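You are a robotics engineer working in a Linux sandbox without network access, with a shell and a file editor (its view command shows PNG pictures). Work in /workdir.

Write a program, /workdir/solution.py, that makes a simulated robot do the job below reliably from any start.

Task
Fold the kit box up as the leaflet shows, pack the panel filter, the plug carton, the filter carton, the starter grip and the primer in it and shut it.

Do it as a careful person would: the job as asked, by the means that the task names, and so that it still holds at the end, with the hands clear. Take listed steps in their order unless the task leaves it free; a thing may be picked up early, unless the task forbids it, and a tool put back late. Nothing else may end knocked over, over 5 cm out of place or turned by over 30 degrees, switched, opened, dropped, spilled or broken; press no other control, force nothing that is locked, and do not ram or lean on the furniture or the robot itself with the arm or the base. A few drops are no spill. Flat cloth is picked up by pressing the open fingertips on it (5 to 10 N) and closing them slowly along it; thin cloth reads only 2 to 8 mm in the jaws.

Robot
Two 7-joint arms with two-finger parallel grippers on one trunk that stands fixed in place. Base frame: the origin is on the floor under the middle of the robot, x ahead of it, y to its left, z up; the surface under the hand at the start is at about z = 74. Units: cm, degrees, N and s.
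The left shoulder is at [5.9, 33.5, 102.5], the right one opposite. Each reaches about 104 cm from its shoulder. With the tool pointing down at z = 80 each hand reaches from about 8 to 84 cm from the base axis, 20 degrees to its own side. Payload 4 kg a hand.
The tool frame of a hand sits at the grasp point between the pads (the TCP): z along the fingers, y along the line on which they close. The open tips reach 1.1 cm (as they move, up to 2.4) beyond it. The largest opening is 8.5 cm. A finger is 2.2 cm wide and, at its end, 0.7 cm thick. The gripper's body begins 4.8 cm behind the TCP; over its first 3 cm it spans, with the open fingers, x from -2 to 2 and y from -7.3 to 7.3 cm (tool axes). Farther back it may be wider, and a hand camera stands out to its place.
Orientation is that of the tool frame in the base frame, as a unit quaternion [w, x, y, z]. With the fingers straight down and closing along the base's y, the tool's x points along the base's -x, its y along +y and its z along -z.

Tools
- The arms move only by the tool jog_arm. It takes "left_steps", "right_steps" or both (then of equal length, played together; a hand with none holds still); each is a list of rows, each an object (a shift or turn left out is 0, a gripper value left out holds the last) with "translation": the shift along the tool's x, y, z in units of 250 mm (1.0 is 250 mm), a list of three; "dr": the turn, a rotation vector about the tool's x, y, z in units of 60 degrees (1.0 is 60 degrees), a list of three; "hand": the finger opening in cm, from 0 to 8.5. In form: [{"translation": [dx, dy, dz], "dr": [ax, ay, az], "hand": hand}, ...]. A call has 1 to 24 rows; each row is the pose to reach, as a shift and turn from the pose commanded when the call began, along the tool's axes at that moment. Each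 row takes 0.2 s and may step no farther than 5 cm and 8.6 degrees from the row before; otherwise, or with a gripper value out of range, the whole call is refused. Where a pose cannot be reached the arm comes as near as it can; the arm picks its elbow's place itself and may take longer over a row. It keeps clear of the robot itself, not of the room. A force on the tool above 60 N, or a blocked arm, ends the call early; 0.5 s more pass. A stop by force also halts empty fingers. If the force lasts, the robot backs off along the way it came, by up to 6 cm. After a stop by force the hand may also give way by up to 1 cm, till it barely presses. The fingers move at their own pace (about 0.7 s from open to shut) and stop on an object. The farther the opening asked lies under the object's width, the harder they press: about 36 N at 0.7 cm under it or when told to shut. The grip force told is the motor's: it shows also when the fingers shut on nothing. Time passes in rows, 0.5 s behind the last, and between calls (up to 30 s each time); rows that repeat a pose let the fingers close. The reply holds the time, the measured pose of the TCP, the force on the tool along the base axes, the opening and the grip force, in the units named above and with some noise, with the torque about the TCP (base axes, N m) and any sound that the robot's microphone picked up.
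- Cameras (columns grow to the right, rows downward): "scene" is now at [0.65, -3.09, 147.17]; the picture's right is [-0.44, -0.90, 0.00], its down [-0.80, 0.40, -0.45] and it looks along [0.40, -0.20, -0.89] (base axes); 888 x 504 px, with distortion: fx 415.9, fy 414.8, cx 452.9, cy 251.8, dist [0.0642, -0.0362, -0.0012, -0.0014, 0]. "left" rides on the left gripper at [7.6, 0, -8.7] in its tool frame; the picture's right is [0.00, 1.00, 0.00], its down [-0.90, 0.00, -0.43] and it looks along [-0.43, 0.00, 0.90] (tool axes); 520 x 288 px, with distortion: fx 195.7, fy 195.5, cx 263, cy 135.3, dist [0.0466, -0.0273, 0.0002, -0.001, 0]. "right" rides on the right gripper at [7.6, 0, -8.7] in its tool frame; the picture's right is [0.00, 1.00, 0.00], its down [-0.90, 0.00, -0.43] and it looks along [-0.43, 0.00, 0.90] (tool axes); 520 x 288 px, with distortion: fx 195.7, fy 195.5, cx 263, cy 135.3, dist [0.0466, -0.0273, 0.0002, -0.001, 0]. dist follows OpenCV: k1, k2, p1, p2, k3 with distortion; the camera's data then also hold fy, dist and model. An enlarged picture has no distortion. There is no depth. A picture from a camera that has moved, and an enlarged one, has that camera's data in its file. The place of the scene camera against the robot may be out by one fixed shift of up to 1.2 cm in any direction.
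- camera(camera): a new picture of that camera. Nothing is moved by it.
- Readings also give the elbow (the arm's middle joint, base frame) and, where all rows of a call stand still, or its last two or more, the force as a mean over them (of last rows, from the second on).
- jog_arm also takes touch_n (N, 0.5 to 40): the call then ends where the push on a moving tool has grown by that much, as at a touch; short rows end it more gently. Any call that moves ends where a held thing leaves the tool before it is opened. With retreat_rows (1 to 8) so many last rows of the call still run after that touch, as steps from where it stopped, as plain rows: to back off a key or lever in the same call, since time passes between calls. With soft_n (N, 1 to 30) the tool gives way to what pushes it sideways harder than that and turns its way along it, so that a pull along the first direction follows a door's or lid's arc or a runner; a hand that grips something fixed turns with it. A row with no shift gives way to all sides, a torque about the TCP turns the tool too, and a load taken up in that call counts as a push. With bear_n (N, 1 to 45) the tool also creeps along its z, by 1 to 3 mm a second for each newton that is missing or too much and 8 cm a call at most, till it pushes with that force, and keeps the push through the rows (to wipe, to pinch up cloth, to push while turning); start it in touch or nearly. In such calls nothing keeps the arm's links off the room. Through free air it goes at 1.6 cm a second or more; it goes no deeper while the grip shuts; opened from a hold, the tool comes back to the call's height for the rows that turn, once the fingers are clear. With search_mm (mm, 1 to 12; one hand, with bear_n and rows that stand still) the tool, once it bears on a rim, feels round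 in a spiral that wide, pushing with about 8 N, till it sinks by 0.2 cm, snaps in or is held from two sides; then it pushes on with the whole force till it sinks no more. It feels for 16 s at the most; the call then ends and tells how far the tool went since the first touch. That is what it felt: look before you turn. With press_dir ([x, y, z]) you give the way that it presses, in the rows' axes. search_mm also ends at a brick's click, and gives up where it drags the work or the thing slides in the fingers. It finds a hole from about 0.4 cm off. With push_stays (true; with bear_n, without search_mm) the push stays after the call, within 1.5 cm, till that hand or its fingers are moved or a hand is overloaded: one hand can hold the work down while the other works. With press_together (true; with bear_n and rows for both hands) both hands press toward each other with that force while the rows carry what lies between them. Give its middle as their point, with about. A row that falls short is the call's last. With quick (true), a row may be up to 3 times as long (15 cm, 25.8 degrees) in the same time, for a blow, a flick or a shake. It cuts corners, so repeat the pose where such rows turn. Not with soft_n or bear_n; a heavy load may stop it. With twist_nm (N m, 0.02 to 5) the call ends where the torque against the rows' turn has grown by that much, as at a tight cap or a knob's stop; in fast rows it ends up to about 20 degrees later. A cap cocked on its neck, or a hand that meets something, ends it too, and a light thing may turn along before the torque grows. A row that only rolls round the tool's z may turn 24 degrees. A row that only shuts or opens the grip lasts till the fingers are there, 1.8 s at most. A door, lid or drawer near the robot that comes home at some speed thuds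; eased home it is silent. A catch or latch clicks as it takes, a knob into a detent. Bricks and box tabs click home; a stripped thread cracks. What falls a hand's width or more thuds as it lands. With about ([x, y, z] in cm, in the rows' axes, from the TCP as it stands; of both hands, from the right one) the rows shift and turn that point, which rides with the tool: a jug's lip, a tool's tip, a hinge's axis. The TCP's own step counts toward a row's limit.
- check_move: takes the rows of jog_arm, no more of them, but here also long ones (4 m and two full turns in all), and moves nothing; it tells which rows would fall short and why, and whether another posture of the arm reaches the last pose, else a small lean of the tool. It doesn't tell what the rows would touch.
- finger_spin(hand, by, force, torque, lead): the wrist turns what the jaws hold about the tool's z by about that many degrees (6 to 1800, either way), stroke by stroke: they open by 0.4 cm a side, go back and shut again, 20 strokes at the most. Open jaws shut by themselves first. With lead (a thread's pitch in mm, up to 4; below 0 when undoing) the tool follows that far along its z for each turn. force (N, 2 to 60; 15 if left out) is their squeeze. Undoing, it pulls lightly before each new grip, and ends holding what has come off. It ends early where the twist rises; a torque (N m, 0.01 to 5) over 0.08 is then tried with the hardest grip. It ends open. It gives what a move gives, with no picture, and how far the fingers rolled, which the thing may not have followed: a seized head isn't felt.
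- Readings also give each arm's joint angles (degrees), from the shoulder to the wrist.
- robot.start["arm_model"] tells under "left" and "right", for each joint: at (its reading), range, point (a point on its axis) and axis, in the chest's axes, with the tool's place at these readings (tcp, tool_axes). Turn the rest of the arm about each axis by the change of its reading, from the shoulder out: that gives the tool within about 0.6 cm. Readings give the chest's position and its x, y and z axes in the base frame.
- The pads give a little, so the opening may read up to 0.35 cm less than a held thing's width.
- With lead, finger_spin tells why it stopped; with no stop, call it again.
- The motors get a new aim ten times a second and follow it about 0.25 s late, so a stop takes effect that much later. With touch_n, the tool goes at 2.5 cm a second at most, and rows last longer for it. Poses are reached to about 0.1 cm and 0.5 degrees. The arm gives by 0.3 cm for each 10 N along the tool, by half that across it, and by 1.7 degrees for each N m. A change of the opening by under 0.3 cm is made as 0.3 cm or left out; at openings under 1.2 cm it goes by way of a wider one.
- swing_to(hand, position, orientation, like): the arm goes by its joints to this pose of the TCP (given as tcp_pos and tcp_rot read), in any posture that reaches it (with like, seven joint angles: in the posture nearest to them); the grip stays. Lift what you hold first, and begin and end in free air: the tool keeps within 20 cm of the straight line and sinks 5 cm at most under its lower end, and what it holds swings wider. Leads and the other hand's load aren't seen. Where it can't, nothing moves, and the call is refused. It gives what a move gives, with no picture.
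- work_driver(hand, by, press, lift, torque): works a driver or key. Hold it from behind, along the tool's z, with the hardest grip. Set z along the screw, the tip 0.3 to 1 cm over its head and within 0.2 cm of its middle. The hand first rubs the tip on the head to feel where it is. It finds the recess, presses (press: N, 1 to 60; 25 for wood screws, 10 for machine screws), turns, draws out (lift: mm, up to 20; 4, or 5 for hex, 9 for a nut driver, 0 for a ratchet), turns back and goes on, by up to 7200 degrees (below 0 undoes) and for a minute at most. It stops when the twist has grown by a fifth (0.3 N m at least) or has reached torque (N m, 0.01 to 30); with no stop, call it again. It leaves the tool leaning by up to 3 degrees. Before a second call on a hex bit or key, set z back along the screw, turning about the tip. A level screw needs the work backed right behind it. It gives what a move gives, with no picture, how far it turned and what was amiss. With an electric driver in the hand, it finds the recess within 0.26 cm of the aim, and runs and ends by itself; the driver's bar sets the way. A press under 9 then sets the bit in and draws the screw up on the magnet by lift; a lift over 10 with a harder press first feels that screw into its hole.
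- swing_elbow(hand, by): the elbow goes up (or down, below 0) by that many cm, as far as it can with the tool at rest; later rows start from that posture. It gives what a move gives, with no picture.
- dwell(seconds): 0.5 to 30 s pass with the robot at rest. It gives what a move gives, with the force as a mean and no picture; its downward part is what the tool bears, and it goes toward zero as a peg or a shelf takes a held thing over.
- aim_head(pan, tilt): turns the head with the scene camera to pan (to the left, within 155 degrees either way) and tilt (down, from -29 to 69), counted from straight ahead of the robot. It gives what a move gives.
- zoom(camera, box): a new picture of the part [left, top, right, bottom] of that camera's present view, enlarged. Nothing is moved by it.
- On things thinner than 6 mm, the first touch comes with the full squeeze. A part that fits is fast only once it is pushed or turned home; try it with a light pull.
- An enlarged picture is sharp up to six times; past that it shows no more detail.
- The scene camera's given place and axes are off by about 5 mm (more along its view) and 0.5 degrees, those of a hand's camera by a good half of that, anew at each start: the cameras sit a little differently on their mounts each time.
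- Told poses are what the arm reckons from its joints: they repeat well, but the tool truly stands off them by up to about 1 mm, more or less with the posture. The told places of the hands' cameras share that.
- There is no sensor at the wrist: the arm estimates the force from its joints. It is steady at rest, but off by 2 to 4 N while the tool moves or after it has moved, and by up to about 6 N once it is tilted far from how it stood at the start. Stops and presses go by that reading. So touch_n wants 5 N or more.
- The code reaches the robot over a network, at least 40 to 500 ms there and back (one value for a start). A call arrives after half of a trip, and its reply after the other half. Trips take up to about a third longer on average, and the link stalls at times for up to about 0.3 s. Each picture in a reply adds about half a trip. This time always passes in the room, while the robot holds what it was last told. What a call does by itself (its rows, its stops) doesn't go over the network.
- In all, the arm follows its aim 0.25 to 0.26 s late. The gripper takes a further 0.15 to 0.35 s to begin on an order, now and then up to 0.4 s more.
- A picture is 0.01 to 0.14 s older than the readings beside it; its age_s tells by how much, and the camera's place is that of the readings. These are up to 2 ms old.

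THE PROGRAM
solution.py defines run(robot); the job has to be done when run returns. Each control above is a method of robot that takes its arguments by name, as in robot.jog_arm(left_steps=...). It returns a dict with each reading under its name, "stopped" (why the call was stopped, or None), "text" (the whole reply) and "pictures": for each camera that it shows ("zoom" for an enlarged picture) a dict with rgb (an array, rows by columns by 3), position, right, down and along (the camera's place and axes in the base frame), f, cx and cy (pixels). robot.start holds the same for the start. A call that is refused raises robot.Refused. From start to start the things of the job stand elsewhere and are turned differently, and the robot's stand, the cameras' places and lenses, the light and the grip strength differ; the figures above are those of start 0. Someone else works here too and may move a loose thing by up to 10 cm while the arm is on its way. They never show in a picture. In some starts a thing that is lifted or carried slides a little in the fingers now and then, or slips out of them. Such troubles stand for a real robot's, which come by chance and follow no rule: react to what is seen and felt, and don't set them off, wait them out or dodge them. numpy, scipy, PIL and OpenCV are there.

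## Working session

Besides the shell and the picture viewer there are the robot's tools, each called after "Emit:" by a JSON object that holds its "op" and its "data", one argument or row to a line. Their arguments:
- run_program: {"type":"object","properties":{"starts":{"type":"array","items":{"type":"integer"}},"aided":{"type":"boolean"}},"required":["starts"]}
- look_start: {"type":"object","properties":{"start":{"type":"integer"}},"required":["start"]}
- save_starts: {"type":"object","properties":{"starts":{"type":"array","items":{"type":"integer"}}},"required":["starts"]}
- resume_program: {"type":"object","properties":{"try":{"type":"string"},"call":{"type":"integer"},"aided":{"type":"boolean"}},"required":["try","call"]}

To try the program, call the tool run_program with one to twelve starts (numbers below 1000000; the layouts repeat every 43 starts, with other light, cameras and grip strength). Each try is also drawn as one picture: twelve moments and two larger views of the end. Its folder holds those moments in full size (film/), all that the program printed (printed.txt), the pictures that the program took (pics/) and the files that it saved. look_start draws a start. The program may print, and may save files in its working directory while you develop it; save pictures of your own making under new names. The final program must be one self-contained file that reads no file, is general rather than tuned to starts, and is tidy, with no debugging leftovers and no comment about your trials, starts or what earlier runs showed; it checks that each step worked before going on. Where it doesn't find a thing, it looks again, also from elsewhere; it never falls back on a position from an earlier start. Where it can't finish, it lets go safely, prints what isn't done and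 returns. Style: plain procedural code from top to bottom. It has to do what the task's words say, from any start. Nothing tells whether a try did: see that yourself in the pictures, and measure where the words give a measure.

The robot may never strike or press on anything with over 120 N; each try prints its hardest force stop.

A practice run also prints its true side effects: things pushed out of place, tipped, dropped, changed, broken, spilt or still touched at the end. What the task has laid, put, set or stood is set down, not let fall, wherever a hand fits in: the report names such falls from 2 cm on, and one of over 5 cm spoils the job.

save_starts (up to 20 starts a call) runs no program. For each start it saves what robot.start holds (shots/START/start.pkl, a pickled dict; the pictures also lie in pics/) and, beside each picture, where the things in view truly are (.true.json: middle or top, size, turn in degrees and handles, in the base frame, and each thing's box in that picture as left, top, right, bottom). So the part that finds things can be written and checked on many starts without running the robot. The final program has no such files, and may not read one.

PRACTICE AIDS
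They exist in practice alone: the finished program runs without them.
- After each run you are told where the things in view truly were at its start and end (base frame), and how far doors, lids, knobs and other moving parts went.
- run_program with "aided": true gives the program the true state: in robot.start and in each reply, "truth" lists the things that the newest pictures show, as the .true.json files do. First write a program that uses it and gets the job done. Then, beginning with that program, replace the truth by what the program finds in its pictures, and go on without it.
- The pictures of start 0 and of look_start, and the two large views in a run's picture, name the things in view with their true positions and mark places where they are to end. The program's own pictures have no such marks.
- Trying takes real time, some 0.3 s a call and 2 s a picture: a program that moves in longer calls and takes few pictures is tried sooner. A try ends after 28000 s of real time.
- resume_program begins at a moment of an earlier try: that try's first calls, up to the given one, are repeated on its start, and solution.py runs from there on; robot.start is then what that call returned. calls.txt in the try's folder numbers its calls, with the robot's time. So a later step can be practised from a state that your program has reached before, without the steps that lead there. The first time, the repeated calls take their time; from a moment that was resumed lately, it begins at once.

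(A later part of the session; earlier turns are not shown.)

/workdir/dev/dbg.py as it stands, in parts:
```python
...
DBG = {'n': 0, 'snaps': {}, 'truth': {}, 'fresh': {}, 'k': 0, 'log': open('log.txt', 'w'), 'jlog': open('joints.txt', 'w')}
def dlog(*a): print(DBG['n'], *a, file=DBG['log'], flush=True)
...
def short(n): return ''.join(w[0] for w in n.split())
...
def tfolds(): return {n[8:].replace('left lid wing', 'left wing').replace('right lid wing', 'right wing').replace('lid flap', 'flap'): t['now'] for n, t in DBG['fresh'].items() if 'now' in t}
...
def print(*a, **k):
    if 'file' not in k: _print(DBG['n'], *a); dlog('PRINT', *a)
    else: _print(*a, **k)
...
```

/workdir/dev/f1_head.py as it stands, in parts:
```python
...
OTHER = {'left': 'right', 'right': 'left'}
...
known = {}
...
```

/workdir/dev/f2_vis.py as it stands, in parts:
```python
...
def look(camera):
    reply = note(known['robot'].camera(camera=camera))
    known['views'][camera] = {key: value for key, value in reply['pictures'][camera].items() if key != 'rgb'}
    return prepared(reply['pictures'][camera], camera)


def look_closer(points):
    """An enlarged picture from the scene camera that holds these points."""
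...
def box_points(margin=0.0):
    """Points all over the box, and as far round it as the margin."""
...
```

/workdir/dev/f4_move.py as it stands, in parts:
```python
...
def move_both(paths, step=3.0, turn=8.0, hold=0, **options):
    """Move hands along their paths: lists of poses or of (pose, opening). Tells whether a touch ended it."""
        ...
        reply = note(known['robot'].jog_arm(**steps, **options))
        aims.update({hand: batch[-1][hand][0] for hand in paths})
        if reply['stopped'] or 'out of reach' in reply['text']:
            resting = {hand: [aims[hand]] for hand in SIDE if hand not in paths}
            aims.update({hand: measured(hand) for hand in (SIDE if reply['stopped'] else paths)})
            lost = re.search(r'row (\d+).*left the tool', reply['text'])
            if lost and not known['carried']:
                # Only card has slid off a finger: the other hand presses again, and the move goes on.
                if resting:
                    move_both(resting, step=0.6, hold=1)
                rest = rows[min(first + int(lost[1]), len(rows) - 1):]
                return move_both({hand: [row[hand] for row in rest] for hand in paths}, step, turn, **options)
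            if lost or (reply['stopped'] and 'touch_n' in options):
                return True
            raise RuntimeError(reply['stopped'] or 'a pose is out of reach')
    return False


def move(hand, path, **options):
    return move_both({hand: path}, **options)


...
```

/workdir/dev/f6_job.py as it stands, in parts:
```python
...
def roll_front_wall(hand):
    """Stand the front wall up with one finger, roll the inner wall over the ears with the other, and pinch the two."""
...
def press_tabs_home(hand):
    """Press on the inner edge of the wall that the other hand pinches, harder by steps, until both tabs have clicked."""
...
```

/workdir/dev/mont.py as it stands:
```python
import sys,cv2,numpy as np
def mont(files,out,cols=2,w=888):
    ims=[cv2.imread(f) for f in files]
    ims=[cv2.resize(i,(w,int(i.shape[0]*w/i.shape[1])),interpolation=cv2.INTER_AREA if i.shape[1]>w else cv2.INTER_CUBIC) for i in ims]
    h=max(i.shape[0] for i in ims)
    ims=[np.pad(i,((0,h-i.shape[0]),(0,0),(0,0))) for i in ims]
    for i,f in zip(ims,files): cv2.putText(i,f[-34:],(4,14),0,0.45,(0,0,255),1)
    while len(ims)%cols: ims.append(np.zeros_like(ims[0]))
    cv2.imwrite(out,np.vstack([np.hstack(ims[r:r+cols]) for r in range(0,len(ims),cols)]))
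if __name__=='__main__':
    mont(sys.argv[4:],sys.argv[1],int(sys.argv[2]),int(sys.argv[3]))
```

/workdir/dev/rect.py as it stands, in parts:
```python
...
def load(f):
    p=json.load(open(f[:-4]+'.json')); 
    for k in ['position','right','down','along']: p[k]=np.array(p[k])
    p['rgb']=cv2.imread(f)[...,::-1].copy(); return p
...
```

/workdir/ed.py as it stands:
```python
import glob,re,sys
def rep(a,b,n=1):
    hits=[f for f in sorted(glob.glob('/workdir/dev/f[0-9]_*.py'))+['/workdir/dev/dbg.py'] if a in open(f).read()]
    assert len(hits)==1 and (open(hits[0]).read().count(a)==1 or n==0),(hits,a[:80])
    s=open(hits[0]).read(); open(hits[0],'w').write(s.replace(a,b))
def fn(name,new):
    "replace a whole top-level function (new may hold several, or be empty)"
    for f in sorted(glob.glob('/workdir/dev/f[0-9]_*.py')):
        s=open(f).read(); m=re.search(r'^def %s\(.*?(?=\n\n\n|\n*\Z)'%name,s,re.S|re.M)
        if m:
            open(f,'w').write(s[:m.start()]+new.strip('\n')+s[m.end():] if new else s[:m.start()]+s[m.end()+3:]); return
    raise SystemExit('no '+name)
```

```bash
cd /workdir && cat > dev/c2.py <<'E'
def probe(tag='', pic=None):
    look('scene'); t=tfolds()
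    p=look_closer(box_points(0)); t={**t,**tfolds()}
    b = DBG['fresh'].get('kit box')
    dlog('PROBE',tag,' '.join(f"{short(n)}={a:.0f}" for n,a in t.items() if n in('front wall','wall top','inner wall') or 'front ear' in n or 'side' in n),'clicks',known['clicks'], b and b['centre'])
def custom():
    hand = 'left' if 'right' in known['holding'] else 'right'
    o = OTHER[hand]
    down = known['aims'][o][:3, :3].T @ [0, 0, -1]
    move(o, [known['aims'][o]], hold=3, bear_n=24, push_stays=True, press_dir=down.tolist())
    dlog(known['reading']['text'])
    probe('held')
    roll_front_wall(hand); probe('rolled')
    press_tabs_home(OTHER[hand]); probe('pressed')
E
python3 - <<'E'
from ed import *
rep("""                if resting:
                    move_both(resting, step=0.6, hold=1)
""","""                if resting and not known.get('stays'):
                    move_both(resting, step=0.6, hold=1)
""")
E
sed -i "s/    probe('held')/    probe('held'); known['stays'] = True/" dev/c2.py
./mk from=057_start15:150:3 with=dev/c2.py
```

```text
(no output)
```

Emit:
{"op": "resume_program", "data": {
  "try": "057_start15",
  "call": 150,
  "aided": true
}}

```text
start 15: the program crashed; ended at 337 s after 20 calls; force stops 1, the hardest at 62 N; side effects: kit box front is still touched; kit box roll is still touched; kit box inner is still touched; picture: runs/060_start15/film.png
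truly, at the start (base frame, cm): kit box middle [50.6, 5.1, 74.1], turned -83.0 degrees; panel filter middle [57.7, 34.3, 75.0], turned -54.0 degrees; kit box inside top [50.8, 5.1, 74.3], turned -83.0 degrees; plug carton middle [43.0, 24.7, 75.1], turned 172.0 degrees; filter carton middle [39.7, -20.2, 75.1], turned -86.0 degrees; starter grip middle [47.6, -35.5, 74.9], turned -176.0 degrees; primer middle [70.9, 36.2, 75.1], turned 173.0 degrees; kit box right side middle [52.0, -7.0, 74.1], turned to 0.0 degrees (shut 90.0, open 0.0); kit box right back ear middle [61.5, -5.8, 74.1], turned to 0.0 degrees (shut 90.0, open 0.0); kit box right front ear middle [42.3, -8.1, 74.1], turned to -0.0 degrees (shut 90.0, open 0.0); kit box left back ear middle [58.8, 18.2, 74.1], turned to 0.0 degrees (shut 90.0, open 0.0); kit box left side middle [49.3, 17.1, 74.1], turned to 0.0 degrees (shut 90.0, open 0.0); kit box back wall middle [60.2, 6.2, 74.1], turned to -0.0 degrees (shut 90.0, open 0.0); kit box left lid wing middle [68.3, 18.2, 74.1], turned to 0.0 degrees (shut 90.0, open 0.0); kit box right lid wing middle [70.8, -3.7, 74.1], turned to 0.0 degrees (shut 90.0, open 0.0); kit box front wall middle [41.1, 4.0, 74.1], turned to -0.0 degrees (shut 90.0, open 0.0)
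truly, at the end (base frame, cm): kit box middle [52.0, 3.9, 74.2], turned -86.0 degrees; panel filter middle [57.7, 34.3, 75.0], turned -54.0 degrees; kit box inside top [52.1, 3.9, 74.3], turned -86.0 degrees; plug carton middle [43.0, 24.7, 75.1], turned 172.0 degrees; filter carton middle [39.7, -20.2, 75.1], turned -86.0 degrees; starter grip middle [47.6, -35.5, 74.9], turned -176.0 degrees; primer middle [70.9, 36.2, 75.1], turned 173.0 degrees; kit box wall top middle [45.2, 3.4, 79.2], turned to 60.5 degrees (shut 90.0, open 0.0); kit box inner wall middle [45.5, 3.4, 77.0], turned to 119.0 degrees (shut 90.0, open 0.0); kit box front wall middle [44.9, 3.4, 76.6], turned to 90.5 degrees (shut 90.0, open 0.0); kit box left front ear middle [44.6, 10.2, 76.7], turned to 90.0 degrees (shut 90.0, open 0.0); kit box right side middle [52.7, -5.8, 76.6], turned to 88.0 degrees (shut 90.0, open 0.0); kit box left side middle [51.2, 13.6, 76.6], turned to 88.0 degrees (shut 90.0, open 0.0); kit box right back ear middle [59.8, -2.5, 76.7], turned to 80.7 degrees (shut 90.0, open 0.0); kit box left back ear middle [58.7, 11.5, 76.7], turned to 80.3 degrees (shut 90.0, open 0.0); kit box back wall middle [61.6, 4.7, 74.2], turned to -0.0 degrees (shut 90.0, open 0.0)
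truly, parts that move: kit box right side turns from 90 (shut) to 0 (open) degrees: 0 at the start, 0 to 88 on the way, 88 at the end; kit box right back ear turns from 90 (shut) to 0 (open) degrees: 0 at the start, 0 to 80.7 on the way, 80.7 at the end; kit box right front ear turns from 90 (shut) to 0 (open) degrees: -0 at the start, -0 to 96.3 on the way, 90 at the end; kit box left back ear turns from 90 (shut) to 0 (open) degrees: 0 at the start, 0 to 80.3 on the way, 80.3 at the end; kit box left side turns from 90 (shut) to 0 (open) degrees: 0 at the start, 0 to 88 on the way, 88 at the end; kit box back wall turns from 90 (shut) to 0 (open) degrees: -0 at the start, -0 to -0 on the way, -0 at the end; kit box left lid wing turns from 90 (shut) to 0 (open) degrees: 0 at the start, 0 to 0 on the way, 0 at the end; kit box right lid wing turns from 90 (shut) to 0 (open) degrees: 0 at the start, 0 to 0 on the way, 0 at the end
170 end t=337
Traceback (most recent call last):
  File "solution.py", line 1677, in run
    if 'custom' in globals(): custom()
                              ~~~~~~^^
  File "solution.py", line 1696, in custom
    press_tabs_home(OTHER[hand]); probe('pressed')
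    ~~~~~~~~~~~~~~~^^^^^^^^^^^^^
  File "solution.py", line 1343, in press_tabs_home
    move(hand, [tip([6 * s, y, z], axes)], step=0.3, hold=3)
    ~~~~^^^^^^^^^^^^^^^^^^^^^^^^^^^^^^^^^^^^^^^^^^^^^^^^^^^^
  File "solution.py", line 703, in move
    return move_both({hand: path}, **options)
  File "solution.py", line 698, in move_both
    raise RuntimeError(reply['stopped'] or 'a pose is out of reach')
RuntimeError: stopped in row 4 (right hand): the force on the tool passed its limit at 62 N (the readings are from after the stop); the commanded pose is now the measured one
```

```bash
cd /workdir && ./lg 060 all | grep -v "   fit" | cut -c1-200
```

```text
151    . run/custom r[2.6, 3, 0.8] F[-1, 5, 24] w0/12
151 t: 300.4
left_tcp_pos: [43.97, 27.35, 92.01]
left_tcp_rot: [-0.001, 0.817, 0.577, 0.001]
left_contact_force: [-0.2, -0.3, -0.4]
left_mean force: [-0.21, -0.3, -0.4]
left_moment: [-0.09, -0.23, -0.16]
left_grip_width: 4.49
left_finger_force: 0
left_joint angles: [41.8, 22.4, 44.6, 110.3, -18.9, 54.8, -58.7]
left_elbow: [18.78, 22.61, 141.17]
right_tcp_pos: [54.87, 0.23, 76.77]
right_tcp_rot: [-0.198, 0.709, -0.647, -0.197]
right_contact_force: [4.6, 1.1, 24]
right_mean force: [4.63, 1.1, 23.99]
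right_still pressing with: 24
right_moment: [-0.26, 0.1, 0.03]
right_grip_width: 0
right_finger_force: 12
right_joint angles: [15.2, 52.9, -5.4, 90.3, -47.6, 37.6, -64.2]
right_elbow: [38.5, -24.7, 127.91]
right joints allow a turn about the tool's z of: [120, -330]
chest position: [-0.03, 0, 102.5]
chest axes: [[1, 0, 0.0003], [0, 1, 0], [-0.0003, 0, 1]]
head pan, tilt: [0.1, 54.9]
153 PROBE held rs=78 rfe=81 fw=24 ls=77 lfe=82 iw=74 clicks 0 [51.6, 3.9, 74.1]
154    . roll_front_wall/travel l[-0, -10.5, 9.2] F[-0, -1, 1] w8.47/0 r[2.6, 3, 0.8] F[-1, 5, 24] w0/12
155    . custom/roll_front_wall l[0, -9.8, 3.1] F[-1, -3, 0] w8.47/0 r[2.6, 3, 0.8] F[-1, 4, 24] w0/12
156    . custom/roll_front_wall l[0.1, -4.2, 6.9] F[-1, -10, -4] w8.57/1 r[2.6, 3, 0.8] F[-2, 6, 24] w0/12
157    . custom/roll_front_wall l[0, -6, 5.5] F[-2, -8, -1] w3.65/3 r[2.6, 3, 0.8] F[-2, 7, 24] w0/12
158   TXT stopped in row 3 (left hand): the held thing left the tool; the commanded pose is now the measured one
158    . custom/roll_front_wall l[0, -5.7, 5.3] F[-3, -5, 0] w3.53/1 r[2.6, 3, 0.8] F[-1, 5, 24] w0/12
159    . custom/roll_front_wall l[0, -5.3, 4.9] F[-6, -8, 25] w3.84/8 r[2.6, 3, 0.8] F[-1, 5, 24] w0/11
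160    . custom/roll_front_wall l[0.1, -4.9, 4.4] F[-4, -1, 26] w4.97/16 r[2.6, 3, 0.8] F[-1, 5, 24] w0/12
161    . custom/roll_front_wall l[0, -5.7, 3.6] F[-4, -1, 23] w3.31/14 r[2.6, 3, 0.8] F[-1, 5, 25] w0/12
162    . custom/roll_front_wall l[0.1, -6.5, 2.5] F[-2, -4, 19] w1.61/11 r[2.6, 3, 0.8] F[-1, 5, 25] w0/12
164 PROBE rolled wt=48 iw=123 fw=90 rs=87 rfe=90 lfe=90 ls=87 clicks 0 [51.7, 3.9, 74.1]
165    . custom/press_tabs_home l[0.1, -6.7, 2.1] F[-3, -8, 18] w0.91/22 r[6.1, -7.3, 7.1] F[-0, 2, -1] w0/18
166    . custom/press_tabs_home l[0.1, -6.7, 2.1] F[-3, -8, 18] w0.91/21 r[6.1, -7.2, 5.8] F[1, -0, 9] w0/18
167    . custom/press_tabs_home l[0.1, -6.7, 2.1] F[-2, -7, 17] w0.91/21 r[6.1, -7.1, 5.7] F[4, -4, 30] w0/18
168    . custom/press_tabs_home l[0.1, -6.7, 2.1] F[-2, -7, 16] w0.91/22 r[6.1, -7.1, 5.7] F[6, -6, 44] w0/17
169    . custom/press_tabs_home l[0.1, -6.7, 2.1] F[-2, -6, 16] w0.91/22 r[6.1, -7.1, 5.7] F[6, -7, 53] w0/18
170   TXT stopped in row 4 (right hand): the force on the tool passed its limit at 62 N (the readings are from after the stop); the commanded pose is now the measured one
170    . custom/press_tabs_home l[0.1, -6.5, 2.1] F[-1, -1, 3] w0.91/22 r[6.2, -7, 5.8] F[2, -0, 7] w0/18
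170 PRINT end t=337
```

```bash
cd /workdir && for s in 2 8 10 7 14 15 18 17; do echo "## $s"; grep -E "fold_up/bend|ANG inner" runs/057*start$s/log.txt | awk '$1>115 && $1<150' | grep -A3 -E "l\[[-0-9.]+, -1[67]\.[0-9], [23]\.[0-9]\] F\[[-0-9.]+, -" | head -4| cut -c1-150 | sed 's/\.0\b//g; s/fold_up\/bend//'; done; ./lg 057*start17 136 137
```

```text
## 2
136    .  l[-0.2, -16.9, 2.9] F[-1, -13, 6] w0/19 r[2.6, 3.1, 0.8] F[-1, 2, 20] w0/14
137    .  l[-0.1, -9.9, 1.6] F[0, -2, 4] w0/20 r[2.6, 3.1, 0.8] F[-1, 1, 21] w0/14
138    .  l[-0.1, -14.8, 7] F[1, 0, -0] w0/19 r[2.6, 3.1, 0.8] F[-1, 1, 21] w0/14
141 ANG inner wall 88 true None scene:[64] left:[84]
## 8
136    .  l[-0.1, -17, 2.7] F[-2, -14, 3] w0/20 r[2.6, 3, 0.9] F[1, 9, 21] w0/14
137    .  l[-0, -10, 1.5] F[0, -2, 3] w0/19 r[2.6, 3, 0.9] F[2, 9, 22] w0/14
138    .  l[0, -14.8, 7] F[-1, -0, -2] w0/20 r[2.6, 3, 0.9] F[2, 9, 22] w0/14
141 ANG inner wall 88 true None scene:[66] left:[88]
## 10
136    .  l[-0.1, -17.1, 2.8] F[-1, -14, 6] w0/28 r[2.5, 2.9, 0.8] F[-3, 6, 25] w0/25
137    .  l[-0.1, -10, 1.4] F[-1, -2, 4] w0/28 r[2.6, 2.9, 0.8] F[-3, 5, 26] w0/25
138    .  l[-0.1, -15, 7] F[0, 0, 1] w0/28 r[2.6, 2.8, 0.8] F[-2, 5, 26] w0/25
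141 ANG inner wall 88 true None scene:[66] left:[88]
## 7
136    .  l[-0.2, -17, 2.8] F[-3, -12, 1] w0/27 r[2.7, 3.2, 0.9] F[-1, 2, 20] w0/24
137    .  l[0, -10, 1.5] F[2, -3, 5] w0/27 r[2.7, 3.2, 0.9] F[-2, 2, 20] w0/23
138    .  l[-0.1, -14.9, 7] F[-0, 0, 0] w0/27 r[2.8, 3.2, 0.8] F[-2, 2, 20] w0/24
141 ANG inner wall 82 true None scene:[66] left:[86]
## 14
123    .  l[-0, -17, 2.7] F[-2, -15, 6] w0/22 r[2.5, 3, 0.9] F[-3, 6, 24] w0/17
124    .  l[0, -10, 1.5] F[-1, -2, 4] w0/22 r[2.5, 3.1, 0.9] F[-3, 6, 24] w0/17
125    .  l[-0, -14.9, 7] F[-0, 0, 2] w0/22 r[2.5, 3, 0.9] F[-2, 6, 25] w0/17
128 ANG inner wall 82 true None scene:[84] left:[86]
## 15
136    .  l[-0.1, -16.9, 2.8] F[-2, -16, 4] w0/18 r[2.7, 3, 0.8] F[-2, 6, 23] w0/12
137    .  l[0.1, -10, 1.5] F[1, -3, 3] w0/18 r[2.7, 3, 0.8] F[-1, 6, 24] w0/12
138    .  l[0, -14.9, 6.9] F[0, -2, 0] w0/18 r[2.7, 3, 0.8] F[-1, 6, 24] w0/12
141 ANG inner wall 82 true None scene:[64] left:[82]
## 18
136    .  l[-0.1, -17, 2.7] F[-3, -14, 3] w0/17 r[2.5, 3.1, 0.9] F[-3, 4, 20] w0/11
137    .  l[0, -9.9, 1.5] F[-2, -1, 4] w0/17 r[2.6, 3.1, 0.9] F[-2, 5, 20] w0/11
138    .  l[-0, -14.9, 7] F[-1, -1, -1] w0/17 r[2.5, 3.1, 0.9] F[-2, 4, 20] w0/11
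141 ANG inner wall 82 true None scene:[64] left:[82]
## 17
136    .  l[-0.2, -17.1, 2.7] F[0, -13, 2] w0/27 r[2.5, 3, 0.8] F[1, 4, 23] w0/24
137    .  l[-0.1, -13.3, 4.4] F[2, 1, 0] w0/28 r[2.6, 3.1, 0.9] F[2, 1, 1] w0/27
136    . fold_up/bend l[-0.2, -17.1, 2.7] F[0, -13, 2] w0/27 r[2.5, 3, 0.8] F[1, 4, 23] w0/24
137   TXT stopped in row 10 (left hand): the force on the tool passed its limit at 60 N (the readings are from after the stop); the commanded pose is now the measured one
137    . fold_up/bend l[-0.1, -13.3, 4.4] F[2, 1, 0] w0/28 r[2.6, 3.1, 0.9] F[2, 1, 1] w0/27
137 PRINT Trouble on the way to roll the front wall in: stopped in row 10 (left hand): the force on the tool passed its limit at 60 N (the readings are from after the stop); the commanded pose is now the measured one.
```

```bash
cd /workdir && sed -n 130,140p runs/057_start17/calls.txt | cut -c1-300; ls runs/057_start17 | head -30 | tr '\n' ' '; grep "^13[5-7] " runs/057_start17/joints.txt
```

```text
130 247.9 s zoom
131 251.6 s jog_arm
132 252.6 s jog_arm
133 254.3 s jog_arm
134 255.3 s jog_arm
135 256.7 s jog_arm
136 260.9 s jog_arm
137 263.4 s jog_arm
138 266.8 s jog_arm
139 271.4 s jog_arm
140 273.0 s jog_arm
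calls.txt film film.png joints.txt log.txt pics printed.txt solution.py states.pkl v005_1_fit.pkl v015_2_parts.pkl v017_3_parts.pkl v018_4_fit.pkl v020_5_fit.pkl v025_6_fit.pkl v036_7_fit.pkl v036_8_ang.pkl v036_9_ang.pkl v039_10_parts.pkl v040_11_fit.pkl v042_12_fit.pkl v050_13_fit.pkl v052_14_parts.pkl v053_15_fit.pkl v055_16_fit.pkl v060_17_fit.pkl v071_18_fit.pkl v071_19_ang.pkl v071_20_ang.pkl v074_21_parts.pkl 135 fold_up/bend l [34.0, 13.0, 76.0] h260 j[58.0, 38.0, 32.0, 127.0, -46.0, 27.0, -69.0] e[20.0, 11.0, 136.0]
136 fold_up/bend l [36.0, 13.0, 79.0] h260 j[60.0, 36.0, 38.0, 122.0, -40.0, 36.0, -74.0] e[19.0, 11.0, 136.0]
137 fold_up/bend l [40.0, 12.0, 81.0] h260 j[59.0, 37.0, 40.0, 116.0, -37.0, 40.0, -76.0] e[20.0, 11.0, 136.0]
```

```bash
cd /workdir && ./lg 057*start7 219 232; grep -E "^22[5-7] " runs/057_start7/joints.txt; echo; ./lg 057*start15 203 218; echo; ./lg 057*start15 326 352 | grep -v "   \. "
```

```text
219 LOC [42.1, 12, -100.3] err[0.2, 0, -0] yaw-0.3 | lbe=82 rbe=79 ls=89 rs=89
220    . fold_back_wall/hold l[-2.6, 20.1, 1.5] F[1, 1, 2] w0/27
221    . fold_back_wall/hold l[-2.5, 20, 0.8] F[-1, -3, 15] w0/24
222    . fold_back_wall/hold l[-2.5, 20, 0.8] F[1, 4, 23] w0/24
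223    . fold_back_wall/hold l[-2.5, 20, 0.8] F[1, 3, 27] w0/24
224    . tip_tray/travel l[-2.5, 20, 0.8] F[1, 3, 27] w0/24 r[2, -10, 7.9] F[-0, -0, -0] w0/27
225    . fold_back_wall/tip_tray l[-2.5, 20, 0.8] F[1, 3, 27] w0/24 r[2, -10, 3.7] F[-1, -0, -0] w0/27
226    . tip_tray/lower l[-2.5, 20, 0.8] F[1, 3, 27] w0/24 r[2.1, -10, 1.8] F[-0, -1, 0] w0/28
227   TXT right hand out of reach, approached as far as the arm can: row 20 (row 20: the arm would meet the other arm; short by 0.7 cm and 0 degrees)
227    . fold_back_wall/tip_tray l[-2.6, 20.1, 0.8] F[1, 5, 25] w0/24 r[2, -2.4, 11.5] F[1, -6, 5] w0/27
227 PRINT Trouble on the way to fold the back wall: a pose is out of reach.
228    . stow/park l[-2.4, 20, 0.8] F[0, 4, 25] w0/24 r[64.3, 10.7, 18.4] F[0, -2, -0] w0/27
229    . stow/park l[-40.1, -8.5, 18.4] F[1, 1, -1] w0/27
229 === STEP 4 fold the back wall t=509
230    . stow/park l[-40.1, -8.5, 18.6] F[-1, 2, -1] w0/27 r[64.1, 10.5, 18.6] F[-0, -1, -0] w0/28
231 PART plug carton scene err 0.44 -0 tilt 0
231 PART starter grip scene err 0.08 -2.5 tilt 0
231 PART panel filter scene err 0.37 -1.2 tilt 0
231 PART primer scene err 0.29 0 tilt 0
232    fit 0.71
232 LOC [42.3, 10.1, -95.1] err[0.2, -0, 0.1] yaw-0.1 | ls=89 lfe=90 lbe=82
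232 PLACE [42.3, 10.1, -95.1] -> [42.3, 10.1, -95.1] [] edge 23.25
225 fold_back_wall/tip_tray r [32.0, 12.0, 80.0] h280 j[71.0, 45.0, 19.0, 90.0, -18.0, 48.0, -146.0] e[16.0, -5.0, 132.0]
226 tip_tray/lower r [32.0, 12.0, 78.0] h280 j[71.0, 46.0, 18.0, 91.0, -18.0, 45.0, -145.0] e[17.0, -4.0, 131.0]
227 fold_back_wall/tip_tray r [39.0, 10.0, 88.0] h280 j[47.0, 42.0, -9.0, 78.0, 6.0, 61.0, -157.0] e[25.0, -13.0, 134.0]

203    . fold_front_wall/press_tabs_home l[0.1, -6.7, 1.8] F[-0, -4, 7] w0.96/22 r[6, -6.4, 6.8] F[-1, -1, -2] w0/18
204    . fold_front_wall/grip l[0.1, -6.7, 1.9] F[0, -1, -0] w3.55/0 r[6, -6.3, 6.8] F[-1, -1, -2] w0/18
205    . fold_front_wall/park l[-24, -5.9, 15.8] F[-1, -1, 1] w3.55/0 r[24, -6, 15.7] F[0, 1, -0] w0/18
205 === STEP 4 fold the back wall t=421
206    . stow/park l[-49.7, -9.6, 18.7] F[0, -1, -0] w3.55/0 r[56, -17.5, 18.7] F[-0, -0, -0] w0/17
207 PART plug carton scene err 0.43 0.4 tilt 0
207 PART starter grip scene err 0.31 -0.2 tilt 0
207 PART panel filter scene err 0.30 1.3 tilt 0
208 LOC [54.6, 4.2, -85.7] err[0.1, -0, -0] yaw-0.7 | 
208 PLACE [54.6, 4.2, -85.7] -> [44, 6, -80] [] edge 33
209    . slide_box/travel l[0, -6.8, 9.5] F[-1, 0, -0] w3.55/0
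210    fit 0.00
212    fit 0.00
212 PRINT Trouble on the way to fold the back wall: the box is not seen as it should be.
213    . stow/park l[-28.7, -30.2, 18.8] F[1, -1, 1] w3.55/0
214    . stow/park r[51.7, 39, 18.7] F[-0, -0, 1] w0/17
214 === STEP 4 fold the back wall t=437
215    . stow/park l[-28.7, -30.2, 18.8] F[1, -2, 1] w3.55/0 r[51.7, 38.9, 18.6] F[1, 1, 1] w0/18
216 PART plug carton scene err 0.39 0.8 tilt 0
216 PART starter grip scene err 0.31 -0.3 tilt 0
216 PART panel filter scene err 0.32 1.4 tilt 0
217    fit 0.05

328 PACKED plug carton True [-3.9, 3.7, 179.9]
328 === STEP 8 pack the starter grip t=660
328 GRASP starter grip ('right', [47.4, -35.3, 77], 175, [0, 0, -1], 3.2, 5)
330 PART starter grip right err 0.48 -4.9 tilt 0
330 GRASP starter grip ('right', [48, -35.7, 77], 181, [0, 0, -1], 3.2, 5)
337 HELD starter grip True [-0.4, -0, 0] 0
338 LOC [46.2, 5.9, -80.2] err[0.2, 0, 0.1] yaw-0.2 | ls=88 lbe=84 wt=74 lw=91 iw=105 fw=90 rs=88 bw=35 rfe=90
344 PART starter grip right err 0.29 2.3 tilt 0
345 PACKED starter grip False [5.1, 3.3, 362.5]
345 PRINT Trouble on the way to pack the starter grip: the starter grip does not lie in its place.
347 === STEP 8 pack the starter grip t=699
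347 GRASP starter grip ('left', [50.3, 1.5, 77.3], 102, [0, 0, -1], 3.2, 5)
349 GRASP starter grip ('left', [50.2, 1.7, 77.3], 102, [0, 0, -1], 3.2, 5)
```

```bash
cd /workdir && ./lg 057*start14 298 330; echo; ./lg 057*start18 312 342
```

```text
298    . put/grip l[-3.9, 3.5, 1] F[-0, 2, 1] w2.94/0
299    . pack/put l[-3.9, 3.6, 13.5] F[-0, 2, 0] w8.53/0
301    . pack/park l[-24, -6, 17.1] F[1, 1, -0] w8.53/0
301 PACKED plug carton True [-3.8, 3.6, 180.1]
301 === STEP 8 pack the starter grip t=589
301 GRASP starter grip ('right', [52, -30.9, 77], 186, [0, 0, -1], 3.2, 5)
302    . pick/travel r[37.4, 0.4, 9.9] F[-2, -1, 0] w8.53/0
303 PART starter grip right err 0.48 0.7 tilt 0
303 GRASP starter grip ('right', [52.3, -31.2, 77], 186, [0, 0, -1], 3.2, 5)
304    . pick/travel r[37.7, 0.6, 9] F[-2, 0, 0] w5.05/0
305    . pack/pick r[37.6, 0.6, 3.5] F[-1, -1, 1] w5.05/0
306    . pick/lower r[37.6, 0.5, 0.9] F[-1, 1, -1] w5.05/0
307    . pick/grip r[37.7, 0.6, 0.7] F[-3, -0, -0] w3.19/17
308    . pack/pick r[37.7, 0.6, 3.6] F[-1, 0, -2] w3.19/18
309 HELD starter grip True [-0.4, 0, -0] 0
310 LOC [44, 5.5, -78.2] err[0.1, 0.1, 0.1] yaw-0.2 | ls=88 lbe=84 wt=76 lw=90 rs=88 iw=103 fw=90 rbe=84
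311   TXT stopped in row 13 (right hand): the held thing left the tool; the commanded pose is now the measured one
311    . put/carry_to r[15.1, 2.3, 6.7] F[-1, 1, -0] w2.91/0
311 PRINT Trouble on the way to pack the starter grip: the starter grip slipped out of the hand.
312    . let_go/grip r[15.1, 2.3, 7] F[-2, 1, -1] w4.93/0
313    . stow/park l[-47.1, 6.8, 20] F[-0, 1, 1] w8.53/0
314    . stow/park r[56.6, -15, 19] F[-0, 0, -0] w4.93/0
314 === STEP 8 pack the starter grip t=611
315    . stow/park l[-47.1, 6.8, 20] F[1, 1, 0] w8.53/0 r[56.7, -14.9, 18.9] F[-3, 0, -0] w4.93/0
316 PART starter grip scene err 0.36 1.4 tilt 0
316 GRASP starter grip ('right', [50.3, -13.3, 77], 124, [0, 0, -1], 3.2, 5)
317    . pick/travel r[19.8, 2.3, 10.1] F[-2, 1, -1] w8.53/0
318 PART starter grip right err 0.31 -0.6 tilt 0
318 GRASP starter grip ('right', [50.5, -13.5, 77], 126, [0, 0, -1], 3.2, 5)
319    . pick/travel r[19.9, 2.5, 9] F[-0, 0, 1] w5.05/0
320    . pack/pick r[20, 2.6, 3.6] F[-1, -0, 0] w5.05/0
321    . pick/lower r[20, 2.5, 1] F[-3, 1, 0] w5.05/0
322    . pick/grip r[20, 2.6, 0.7] F[-2, 1, 1] w3.19/18
323    . pack/pick r[20, 2.5, 3.6] F[0, 1, -2] w3.19/17
324 HELD starter grip True [-0.3, 0, 0] 0
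325 LOC [44, 5.5, -78.1] err[0.1, 0.1, 0.1] yaw-0.1 | rs=88 rbe=84 rfe=90 rw=91 bw=35 wt=76 iw=103 fw=90
326    . put/carry_to r[4.4, 3.2, 6.8] F[-2, 1, 1] w3.19/18
327    . pack/put r[4.4, 3.2, 4] F[-3, 1, 0] w3.19/17
328    . pack/put r[4.4, 3.2, 1] F[-3, -0, 4] w3.19/18
329    . put/grip r[4.4, 3.3, 0.9] F[-2, 0, -0] w3.91/0
330    . pack/put r[4.4, 3.2, 13.2] F[-2, 0, -1] w8.53/0

313    . pack/park l[-24.1, -6, 17] F[0, 0, -0] w8.51/0
313 PACKED panel filter True [-4.7, -1.7, 269.8]
313 === STEP 10 pack the filter carton t=645
313 GRASP filter carton ('right', [41.7, -14.4, 77], 141, [0, 0, -1], 3, 4.8)
314    . pick/travel r[18.1, -5.9, 9.9] F[1, -1, -0] w8.47/0
315 GRASP filter carton ('right', [41.5, -14.5, 77], 141, [0, 0, -1], 3, 4.8)
316    . pick/travel r[18, -6.1, 9] F[-0, 1, -1] w4.81/0
317    . pack/pick r[18, -6, 3.5] F[-0, -1, 1] w4.81/0
318    . pick/lower r[18, -6, 0.9] F[1, 1, -0] w4.81/0
319    . pick/grip r[18, -6.1, 0.6] F[1, 1, -0] w2.79/0
320    . pick/grip r[18, -6.1, 0.6] F[1, 1, -0] w2.49/0
321    . pick/grip r[18, -6.1, 0.6] F[1, 1, -0] w2.2/0
322    . pick/grip r[18, -6.1, 0.6] F[1, 1, -0] w1.88/0
323    . pack/pick r[18, -6, 3.5] F[1, 0, -1] w1.88/0
324 HELD filter carton False [0.2, 7.7, 2.9] 0
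324 PRINT Trouble on the way to pack the filter carton: the filter carton is not in the hand.
325    . let_go/grip r[18, -6, 3.6] F[1, 0, -1] w3.88/0
326    . stow/park l[-49.2, -0.8, 20] F[-1, -0, -0] w8.51/0
327    . stow/park r[56.4, -9.9, 18.6] F[2, 1, -0] w3.88/0
327 === STEP 10 pack the filter carton t=668
328    . stow/park l[-49.2, -0.8, 20] F[-1, 1, -1] w8.51/0 r[56.4, -9.9, 18.8] F[2, 0, -1] w3.88/0
329 GRASP filter carton ('right', [46.7, -20.2, 77], 140, [0, 0, -1], 3, 4.8)
330    . pick/travel r[24.1, -1.5, 10] F[-0, -1, 1] w8.51/0
331 GRASP filter carton ('right', [46.5, -20.3, 77], 140, [0, 0, -1], 3, 4.8)
332    . pick/travel r[24.3, -1.5, 8.9] F[-1, -1, 1] w4.81/0
333    . pack/pick r[24.2, -1.6, 3.5] F[-1, 0, -0] w4.81/0
334    . pick/lower r[24.3, -1.6, 0.9] F[-0, -0, 0] w4.81/0
335    . pick/grip r[24.3, -1.6, 0.7] F[0, -0, 0] w3/3
336    . pick/grip r[24.3, -1.6, 0.7] F[-0, -1, 0] w2.96/11
337    . pack/pick r[24.3, -1.6, 3.6] F[2, -1, -2] w2.96/11
338 HELD filter carton True [-0, 0.1, -0] 0
339 LOC [46, 4, -85.1] err[0, 0.1, 0.1] yaw-0.1 | rs=88 rbe=84 rw=90 wt=75 iw=104 fw=90 bw=36 lbe=84
340    . put/carry_to r[5.3, -2.1, 6.8] F[1, -0, 0] w2.96/11
341    . pack/put r[5.3, -2.1, 4] F[-0, -1, -1] w2.96/11
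342    . pack/put r[5.3, -2.1, 1] F[1, -1, 3] w2.96/11
```

```bash
cd /workdir && ./lg 057*start15 217 236 | cut -c1-150; ls runs/057_start15/pics | awk -F_ '$1>=205 && $1<=220' | grep png | tr '\n' ' '; ls runs/057_start15/v21*; python3 dev/mont.py tmp/o.png 2 700 runs/057_start15/pics/20[78]*.png runs/057_start15/pics/21[0-7]*.png
```

```text
217    fit 0.05
219 LOC [54.6, 4.2, -85.7] err[0.1, -0, -0] yaw-0.7 | 
219 PLACE [54.6, 4.2, -85.7] -> [44, 6, -80] [] edge 33
220    . slide_box/travel l[0, -6.9, 9.4] F[0, -1, -0] w3.55/0
221 LOC [54.6, 4.2, -85.6] err[0.1, -0, -0] yaw-0.6 | wt=78 iw=101 fw=90 lfe=90 rfe=90 ls=89 rs=89 lbe=80 rbe=80
222    . make_room/slide_box l[-0.1, -6.9, 6.3] F[0, -0, 1] w3.55/0
223    . slide_box/lower l[-0.1, -6.9, 2.8] F[1, 0, 0] w3.55/0
224    . slide_box/grip l[-0.1, -6.9, 2.8] F[1, 0, 2] w0.96/14
225    . make_room/slide_box l[-0.1, -6.8, 2.8] F[-1, -1, 3] w0.96/14
226    . slide_box/grip l[-0.1, -6.8, 2.8] F[-1, -2, 0] w3.48/0
227    . make_room/slide_box l[-0.1, -6.8, 7.1] F[-0, -2, 0] w3.48/0
228    . slide_box/park l[-24, -5.9, 15.9] F[-0, -1, 0] w3.48/0
229 LOC [44.1, 6, -80.8] err[0.1, 0.1, -0] yaw-0.8 | ls=89 lfe=90 lbe=80 wt=77 iw=102 fw=90 rfe=90
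230    . stow/park l[-47, 4.4, 18.7] F[-1, -0, 1] w3.48/0 r[57.7, -12.4, 18.6] F[0, -1, 1] w0/18
231 PART plug carton scene err 0.39 0.8 tilt 0
231 PART starter grip scene err 0.32 -0.3 tilt 0
231 PART panel filter scene err 0.30 1.3 tilt 0
232 LOC [44.1, 6, -80.8] err[0.1, 0.1, -0] yaw-0.8 | ls=89 lbe=80
232 PLACE [44.1, 6, -80.8] -> [44.1, 6, -80.8] [] edge 33
233    . hold/travel l[-2.4, 19.9, 9.9] F[-0, -0, 0] w0/18
234 LOC [44.1, 6, -80.8] err[0.1, 0.1, -0] yaw-0.8 | lbe=80 rbe=80 ls=89 rs=89
235    . fold_back_wall/hold l[-2.5, 20, 1.5] F[-1, -2, 0] w0/18
236    . fold_back_wall/hold l[-2.5, 19.9, 0.8] F[-3, -4, 11] w0/12
214_scene.png 215_zoom.png 217_zoom.png runs/057_start15/v210_55_fit.pkl
runs/057_start15/v212_56_fit.pkl
runs/057_start15/v216_57_parts.pkl
runs/057_start15/v217_58_fit.pkl
runs/057_start15/v219_59_fit.pkl[ WARN:0@0.007] global loadsave.cpp:275 findDecoder imread_('runs/057_start15/pics/20[78]*.png'): can't open/read file: check file path/integrity
Traceback (most recent call last):
  File "/workdir/dev/mont.py", line 11, in <module>
    mont(sys.argv[4:],sys.argv[1],int(sys.argv[2]),int(sys.argv[3]))
    ~~~~^^^^^^^^^^^^^^^^^^^^^^^^^^^^^^^^^^^^^^^^^^^^^^^^^^^^^^^^^^^^
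  File "/workdir/dev/mont.py", line 4, in mont
    ims=[cv2.resize(i,(w,int(i.shape[0]*w/i.shape[1])),interpolation=cv2.INTER_AREA if i.shape[1]>w else cv2.INTER_CUBIC) for i in ims]
                             ^^^^^^^
AttributeError: 'NoneType' object has no attribute 'shape'
```

```bash
cd /workdir && python3 - <<'E'
import pickle,cv2,glob
fs=[]
for f in sorted(glob.glob('runs/057_start15/v2[01]*_fit.pkl'))[-5:]:
    d=pickle.load(open(f,'rb')); im=cv2.imdecode(d['png'],1)[...,::-1]; o='tmp/'+f.split('/')[-1][:-4]+'.png'; cv2.imwrite(o,im); fs.append(o)
    print(f,im.shape,d['place'].round(1),d['known']['box'].round(1),d['known']['folds'])
import sys; sys.path.insert(0,'dev'); from mont import mont; mont(fs,'tmp/o.png',3,560)
E
```

```text
runs/057_start15/v208_54_fit.pkl (505, 888, 3) [ 54.3   4.1 -85.8] [ 54.3   4.1 -85.8] {'left side': 89, 'left front ear': 90, 'left back ear': 79, 'right side': 89, 'right front ear': 90, 'right back ear': 81, 'front wall': 90, 'inner wall': 100, 'wall top': 80}
runs/057_start15/v210_55_fit.pkl (505, 888, 3) [ 54.6   4.2 -85.7] [ 54.6   4.2 -85.7] {'left side': 89, 'left front ear': 90, 'left back ear': 79, 'right side': 89, 'right front ear': 90, 'right back ear': 81, 'front wall': 90, 'inner wall': 100, 'wall top': 80}
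runs/057_start15/v212_56_fit.pkl (505, 888, 3) [  45.2   11.6 -130.7] [  45.2   11.6 -130.7] {'left side': 89, 'left front ear': 90, 'left back ear': 79, 'right side': 89, 'right front ear': 90, 'right back ear': 81, 'front wall': 90, 'inner wall': 100, 'wall top': 80}
runs/057_start15/v217_58_fit.pkl (505, 888, 3) [  45.2   11.6 -130.7] [  45.2   11.6 -130.7] {'left side': 89, 'left front ear': 90, 'left back ear': 79, 'right side': 89, 'right front ear': 90, 'right back ear': 81, 'front wall': 90, 'inner wall': 100, 'wall top': 80}
runs/057_start15/v219_59_fit.pkl (505, 888, 3) [ 54.8   4.  -85.7] [ 54.8   4.  -85.7] {'left side': 89, 'left front ear': 90, 'left back ear': 79, 'right side': 89, 'right front ear': 90, 'right back ear': 81, 'front wall': 90, 'inner wall': 100, 'wall top': 80}
```

View /workdir/tmp/o.png

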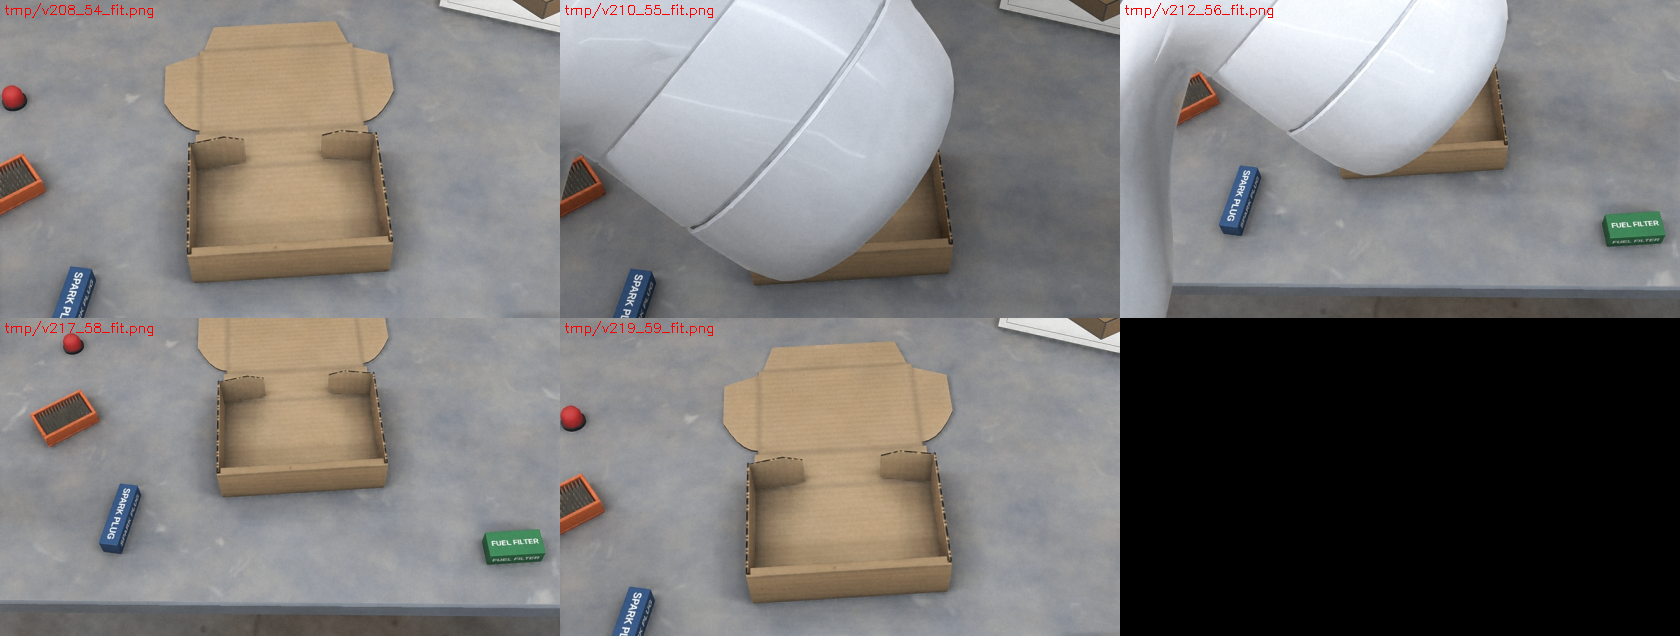

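```bash
cd /workdir && awk '$1>=204 && $1<=221' runs/057_start15/joints.txt | sed 's/\.0\b//g' | cut -c1-200; echo; awk '$1>=200 && $1<=245' runs/057_start7/joints.txt | grep -E "park|travel|swing" | sed 's/\.0\b//g' | cut -c1-200; grep -h swing_to runs/057_start7/joints.txt | head -3 | sed 's/\.0\b//g'
```

```text
204 fold_front_wall/grip l [48, 4, 78] h274 j[63, 53, 49, 94, -47, 55, -92] e[22, 3, 127]
205 fold_front_wall/park l [47, 28, 92] h250 j[45, 28, 54, 106, -26, 59, -51] e[21, 19, 139] r [50, -20, 92] h250 j[18, 27, 4, 95, -2, 58, -84] e[24, -27, 140]
206 stow/park l [41, 53, 95] h180 j[-1, 21, 39, 103, -15, 61, 46] e[22, 34, 142] r [41, -53, 95] h180 j[-48, 21, -24, 102, 10, 59, 20] e[15, -44, 142]
209 slide_box/travel l [48, 4, 86] h274 j[66, 47, 54, 90, -41, 64, -96] e[20, 5, 131]
213 stow/park l [41, 53, 95] h180 j[-21, 19, 12, 103, -4, 59, 35] e[19, 38, 142]
214 stow/park r [41, -53, 95] h180 j[-48, 21, -24, 102, 10, 59, 20] e[15, -44, 142]
215 stow/park l [41, 53, 95] h180 j[-21, 19, 12, 103, -4, 59, 34] e[19, 38, 142] r [41, -53, 95] h180 j[-47, 21, -24, 102, 10, 60, 20] e[16, -44, 142]
220 slide_box/travel l [48, 4, 86] h274 j[59, 43, 41, 90, -31, 59, -104] e[21, 9, 133]

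201 fold_front_wall/park l [51, 36, 92] h250 j[25, 31, 45, 98, -25, 61, -42] e[26, 24, 138] r [41, -11, 92] h250 j[32, 23, -0, 103, 0, 54, -102] e[20, -25, 141]
202 stow/park l [41, 53, 95] h180 j[-6, 20, 31, 103, -12, 60, 42] e[21, 35, 142] r [41, -53, 95] h180 j[-56, 23, -35, 102, 14, 60, 16] e[14, -47, 141]
205 slide_box/travel l [45, 13, 86] h258 j[56, 36, 44, 104, -31, 52, -76] e[21, 12, 136]
213 slide_box/park l [40, 37, 92] h250 j[34, 19, 52, 117, -19, 52, -41] e[18, 26, 142]
215 stow/park l [41, 53, 95] h180 j[-3, 20, 36, 104, -13, 60, 44] e[21, 34, 142] r [41, -53, 95] h180 j[-55, 22, -35, 102, 15, 60, 15] e[14, -46, 142]
218 hold/travel l [62, 12, 86] h260 j[20, 54, 32, 71, -58, 79, -55] e[38, 22, 127]
224 tip_tray/travel r [32, 12, 84] h280 j[72, 41, 20, 89, -16, 53, -147] e[15, -7, 134]
228 stow/park r [41, -53, 95] h180 j[-62, 25, -45, 102, 20, 61, 10] e[14, -49, 141]
229 stow/park l [41, 53, 95] h180 j[-4, 20, 36, 104, -14, 60, 45] e[21, 35, 142]
230 stow/park l [41, 53, 95] h180 j[-2, 21, 38, 104, -14, 60, 45] e[21, 34, 142] r [41, -53, 95] h180 j[-62, 25, -45, 101, 20, 62, 10] e[14, -49, 141]
233 hold/travel l [62, 12, 86] h265 j[21, 52, 32, 75, -60, 75, -58] e[38, 22, 128]
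239 tip_tray/travel r [32, 9, 84] h275 j[67, 38, 14, 94, -11, 49, -144] e[17, -9, 136]
245 fold_back_wall/park r [34, -13, 92] h250 j[44, 14, 12, 116, -4, 50, -100] e[14, -26, 143]
2 swing_to l [38, 53, 100] j[-64, 16, -40, 100, 11, 68, 65] e[10, 44, 143] r [40, -38, 104] j[-59, 13, -61, 100, 12, 74, 175] e[10, -41, 144]
3 swing_to l [38, 53, 100] j[-64, 16, -40, 100, 11, 68, 65] e[10, 44, 143] r [38, -53, 100] j[-64, 16, -40, 100, 12, 67, 65] e[10, -44, 143]
```

```bash
cd /workdir && cat dev/off.py; cat tmp/t10.py; cat ed.py
```

```text
# offline helpers: load saved pictures as the program would see them
import json,glob,pickle,sys,time
for _f in sorted(glob.glob('/workdir/dev/f[0-9]_*.py')): exec(open(_f).read())
def loadpic(f):
    p=json.load(open(f[:-4]+'.json')); p['rgb']=cv2.imread(f)[...,::-1].copy(); return p
def overlay(pic,place,folds,marks=None,out=None,k=1):
    im=pic['rgb'][...,::-1].copy(); im[pic['hidden']]=im[pic['hidden']]//2+np.array([60,0,0],np.uint8)
    im=cv2.resize(im,None,fx=k,fy=k,interpolation=cv2.INTER_CUBIC)
    fr=panel_frames(place,folds)
    for n,p in PANELS.items():
        P=at_height(np.array(p[3]),CARD); P=np.vstack([np.linspace(a,b,8) for a,b in zip(P,np.roll(P,-1,0))])
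        cv2.polylines(im,[np.round(((project(pic,carry(fr[n],P))+.5)*k-.5)*8).astype(np.int32)],True,(0,0,255),1,cv2.LINE_AA,3)
    if marks is not None:
        for q in marks[2]: cv2.circle(im,tuple(int(v) for v in (q+.5)*k),1,(0,255,0),-1)
    if out: cv2.imwrite(out,im)
    return im
def reach(w): return 2.4-5.715*(1-np.sqrt(1-((w/2-0.5)/5.715)**2))
def fresh(): known.clear(); known.update(mounts={c:np.zeros(6) for c in ('scene','left','right')},greys={})
def measured(h):
    q=known['reading'][h+'_tcp_rot']; return frame(known['reading'][h+'_tcp_pos'],Rotation.from_quat([*q[1:],q[0]]).as_matrix())
def fake(p,cam):
    known['reading']=r={h+k:v for h,s in SIDE.items() for k,v in (('_elbow',[10,-60*s,130]),('_grip_width',8.5),('_tcp_pos',[35,-53*s,100]),('_tcp_rot',[0,0,1,0]))}
    if cam!='scene':
        A=np.array([p['right'],p['down'],p['along']]).T; C=np.array([[0,1,0],[-.903,0,-.43],[-.43,0,.903]]).T; R=A@C.T
        q=Rotation.from_matrix(R).as_quat(); r[cam+'_tcp_pos']=np.array(p['position'])-R@[7.6,0,-8.7]; r[cam+'_tcp_rot']=[q[3],*q[:3]]
    return prepared(p,cam)
def loadv(f):
    v=pickle.load(open(f,'rb')); known.clear(); known.update(v['known']); known['reading']=v['reading']
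    p=dict(v['picture']); p['rgb']=cv2.imdecode(v['png'],1); cam=p['camera']
    if cam=='zoom': cam='scene'
    v['pic']=prepared(p,cam); v['tf']={n[8:].replace('lid wing','wing').replace('lid flap','flap'):t['now'] for n,t in v['truth'].items() if 'now' in t}
    return v
exec(open('/workdir/dev/off.py').read())
name=sys.argv[1]; ims=[]
for f in sys.argv[2:]:
    v=loadv(f); p=v['pic']; im=p['rgb'][...,::-1].copy()
    length,width,height=PARTS[name]
    for c in outlines(p,name):
        spots=ray_hits(p,c,TABLE+height/2)[:,:2]; area=cv2.contourArea(cv2.convexHull(spots.astype(np.float32))); x,y=spots.mean(0)
        if 0.3<area/(length*width)<3.5:
            r=fit_part(p,name,c,floor_under([x,y,0])); print(f[-20:],r[0].round(1),round(r[1],2),round(area/(length*width),2)); cv2.polylines(im,[c],True,(0,0,255),1)
    print('true',v['truth'].get(name,{}).get('centre'))
    ims.append(cv2.resize(im,None,fx=900/im.shape[1],fy=900/im.shape[1]))
cv2.imwrite('/workdir/tmp/o.png',np.hstack([i[:498] for i in ims]))
import glob,re,sys
def rep(a,b,n=1):
    hits=[f for f in sorted(glob.glob('/workdir/dev/f[0-9]_*.py'))+['/workdir/dev/dbg.py'] if a in open(f).read()]
    assert len(hits)==1 and (open(hits[0]).read().count(a)==1 or n==0),(hits,a[:80])
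    s=open(hits[0]).read(); open(hits[0],'w').write(s.replace(a,b))
def fn(name,new):
    "replace a whole top-level function (new may hold several, or be empty)"
    for f in sorted(glob.glob('/workdir/dev/f[0-9]_*.py')):
        s=open(f).read(); m=re.search(r'^def %s\(.*?(?=\n\n\n|\n*\Z)'%name,s,re.S|re.M)
        if m:
            open(f,'w').write(s[:m.start()]+new.strip('\n')+s[m.end():] if new else s[:m.start()]+s[m.end()+3:]); return
    raise SystemExit('no '+name)
```

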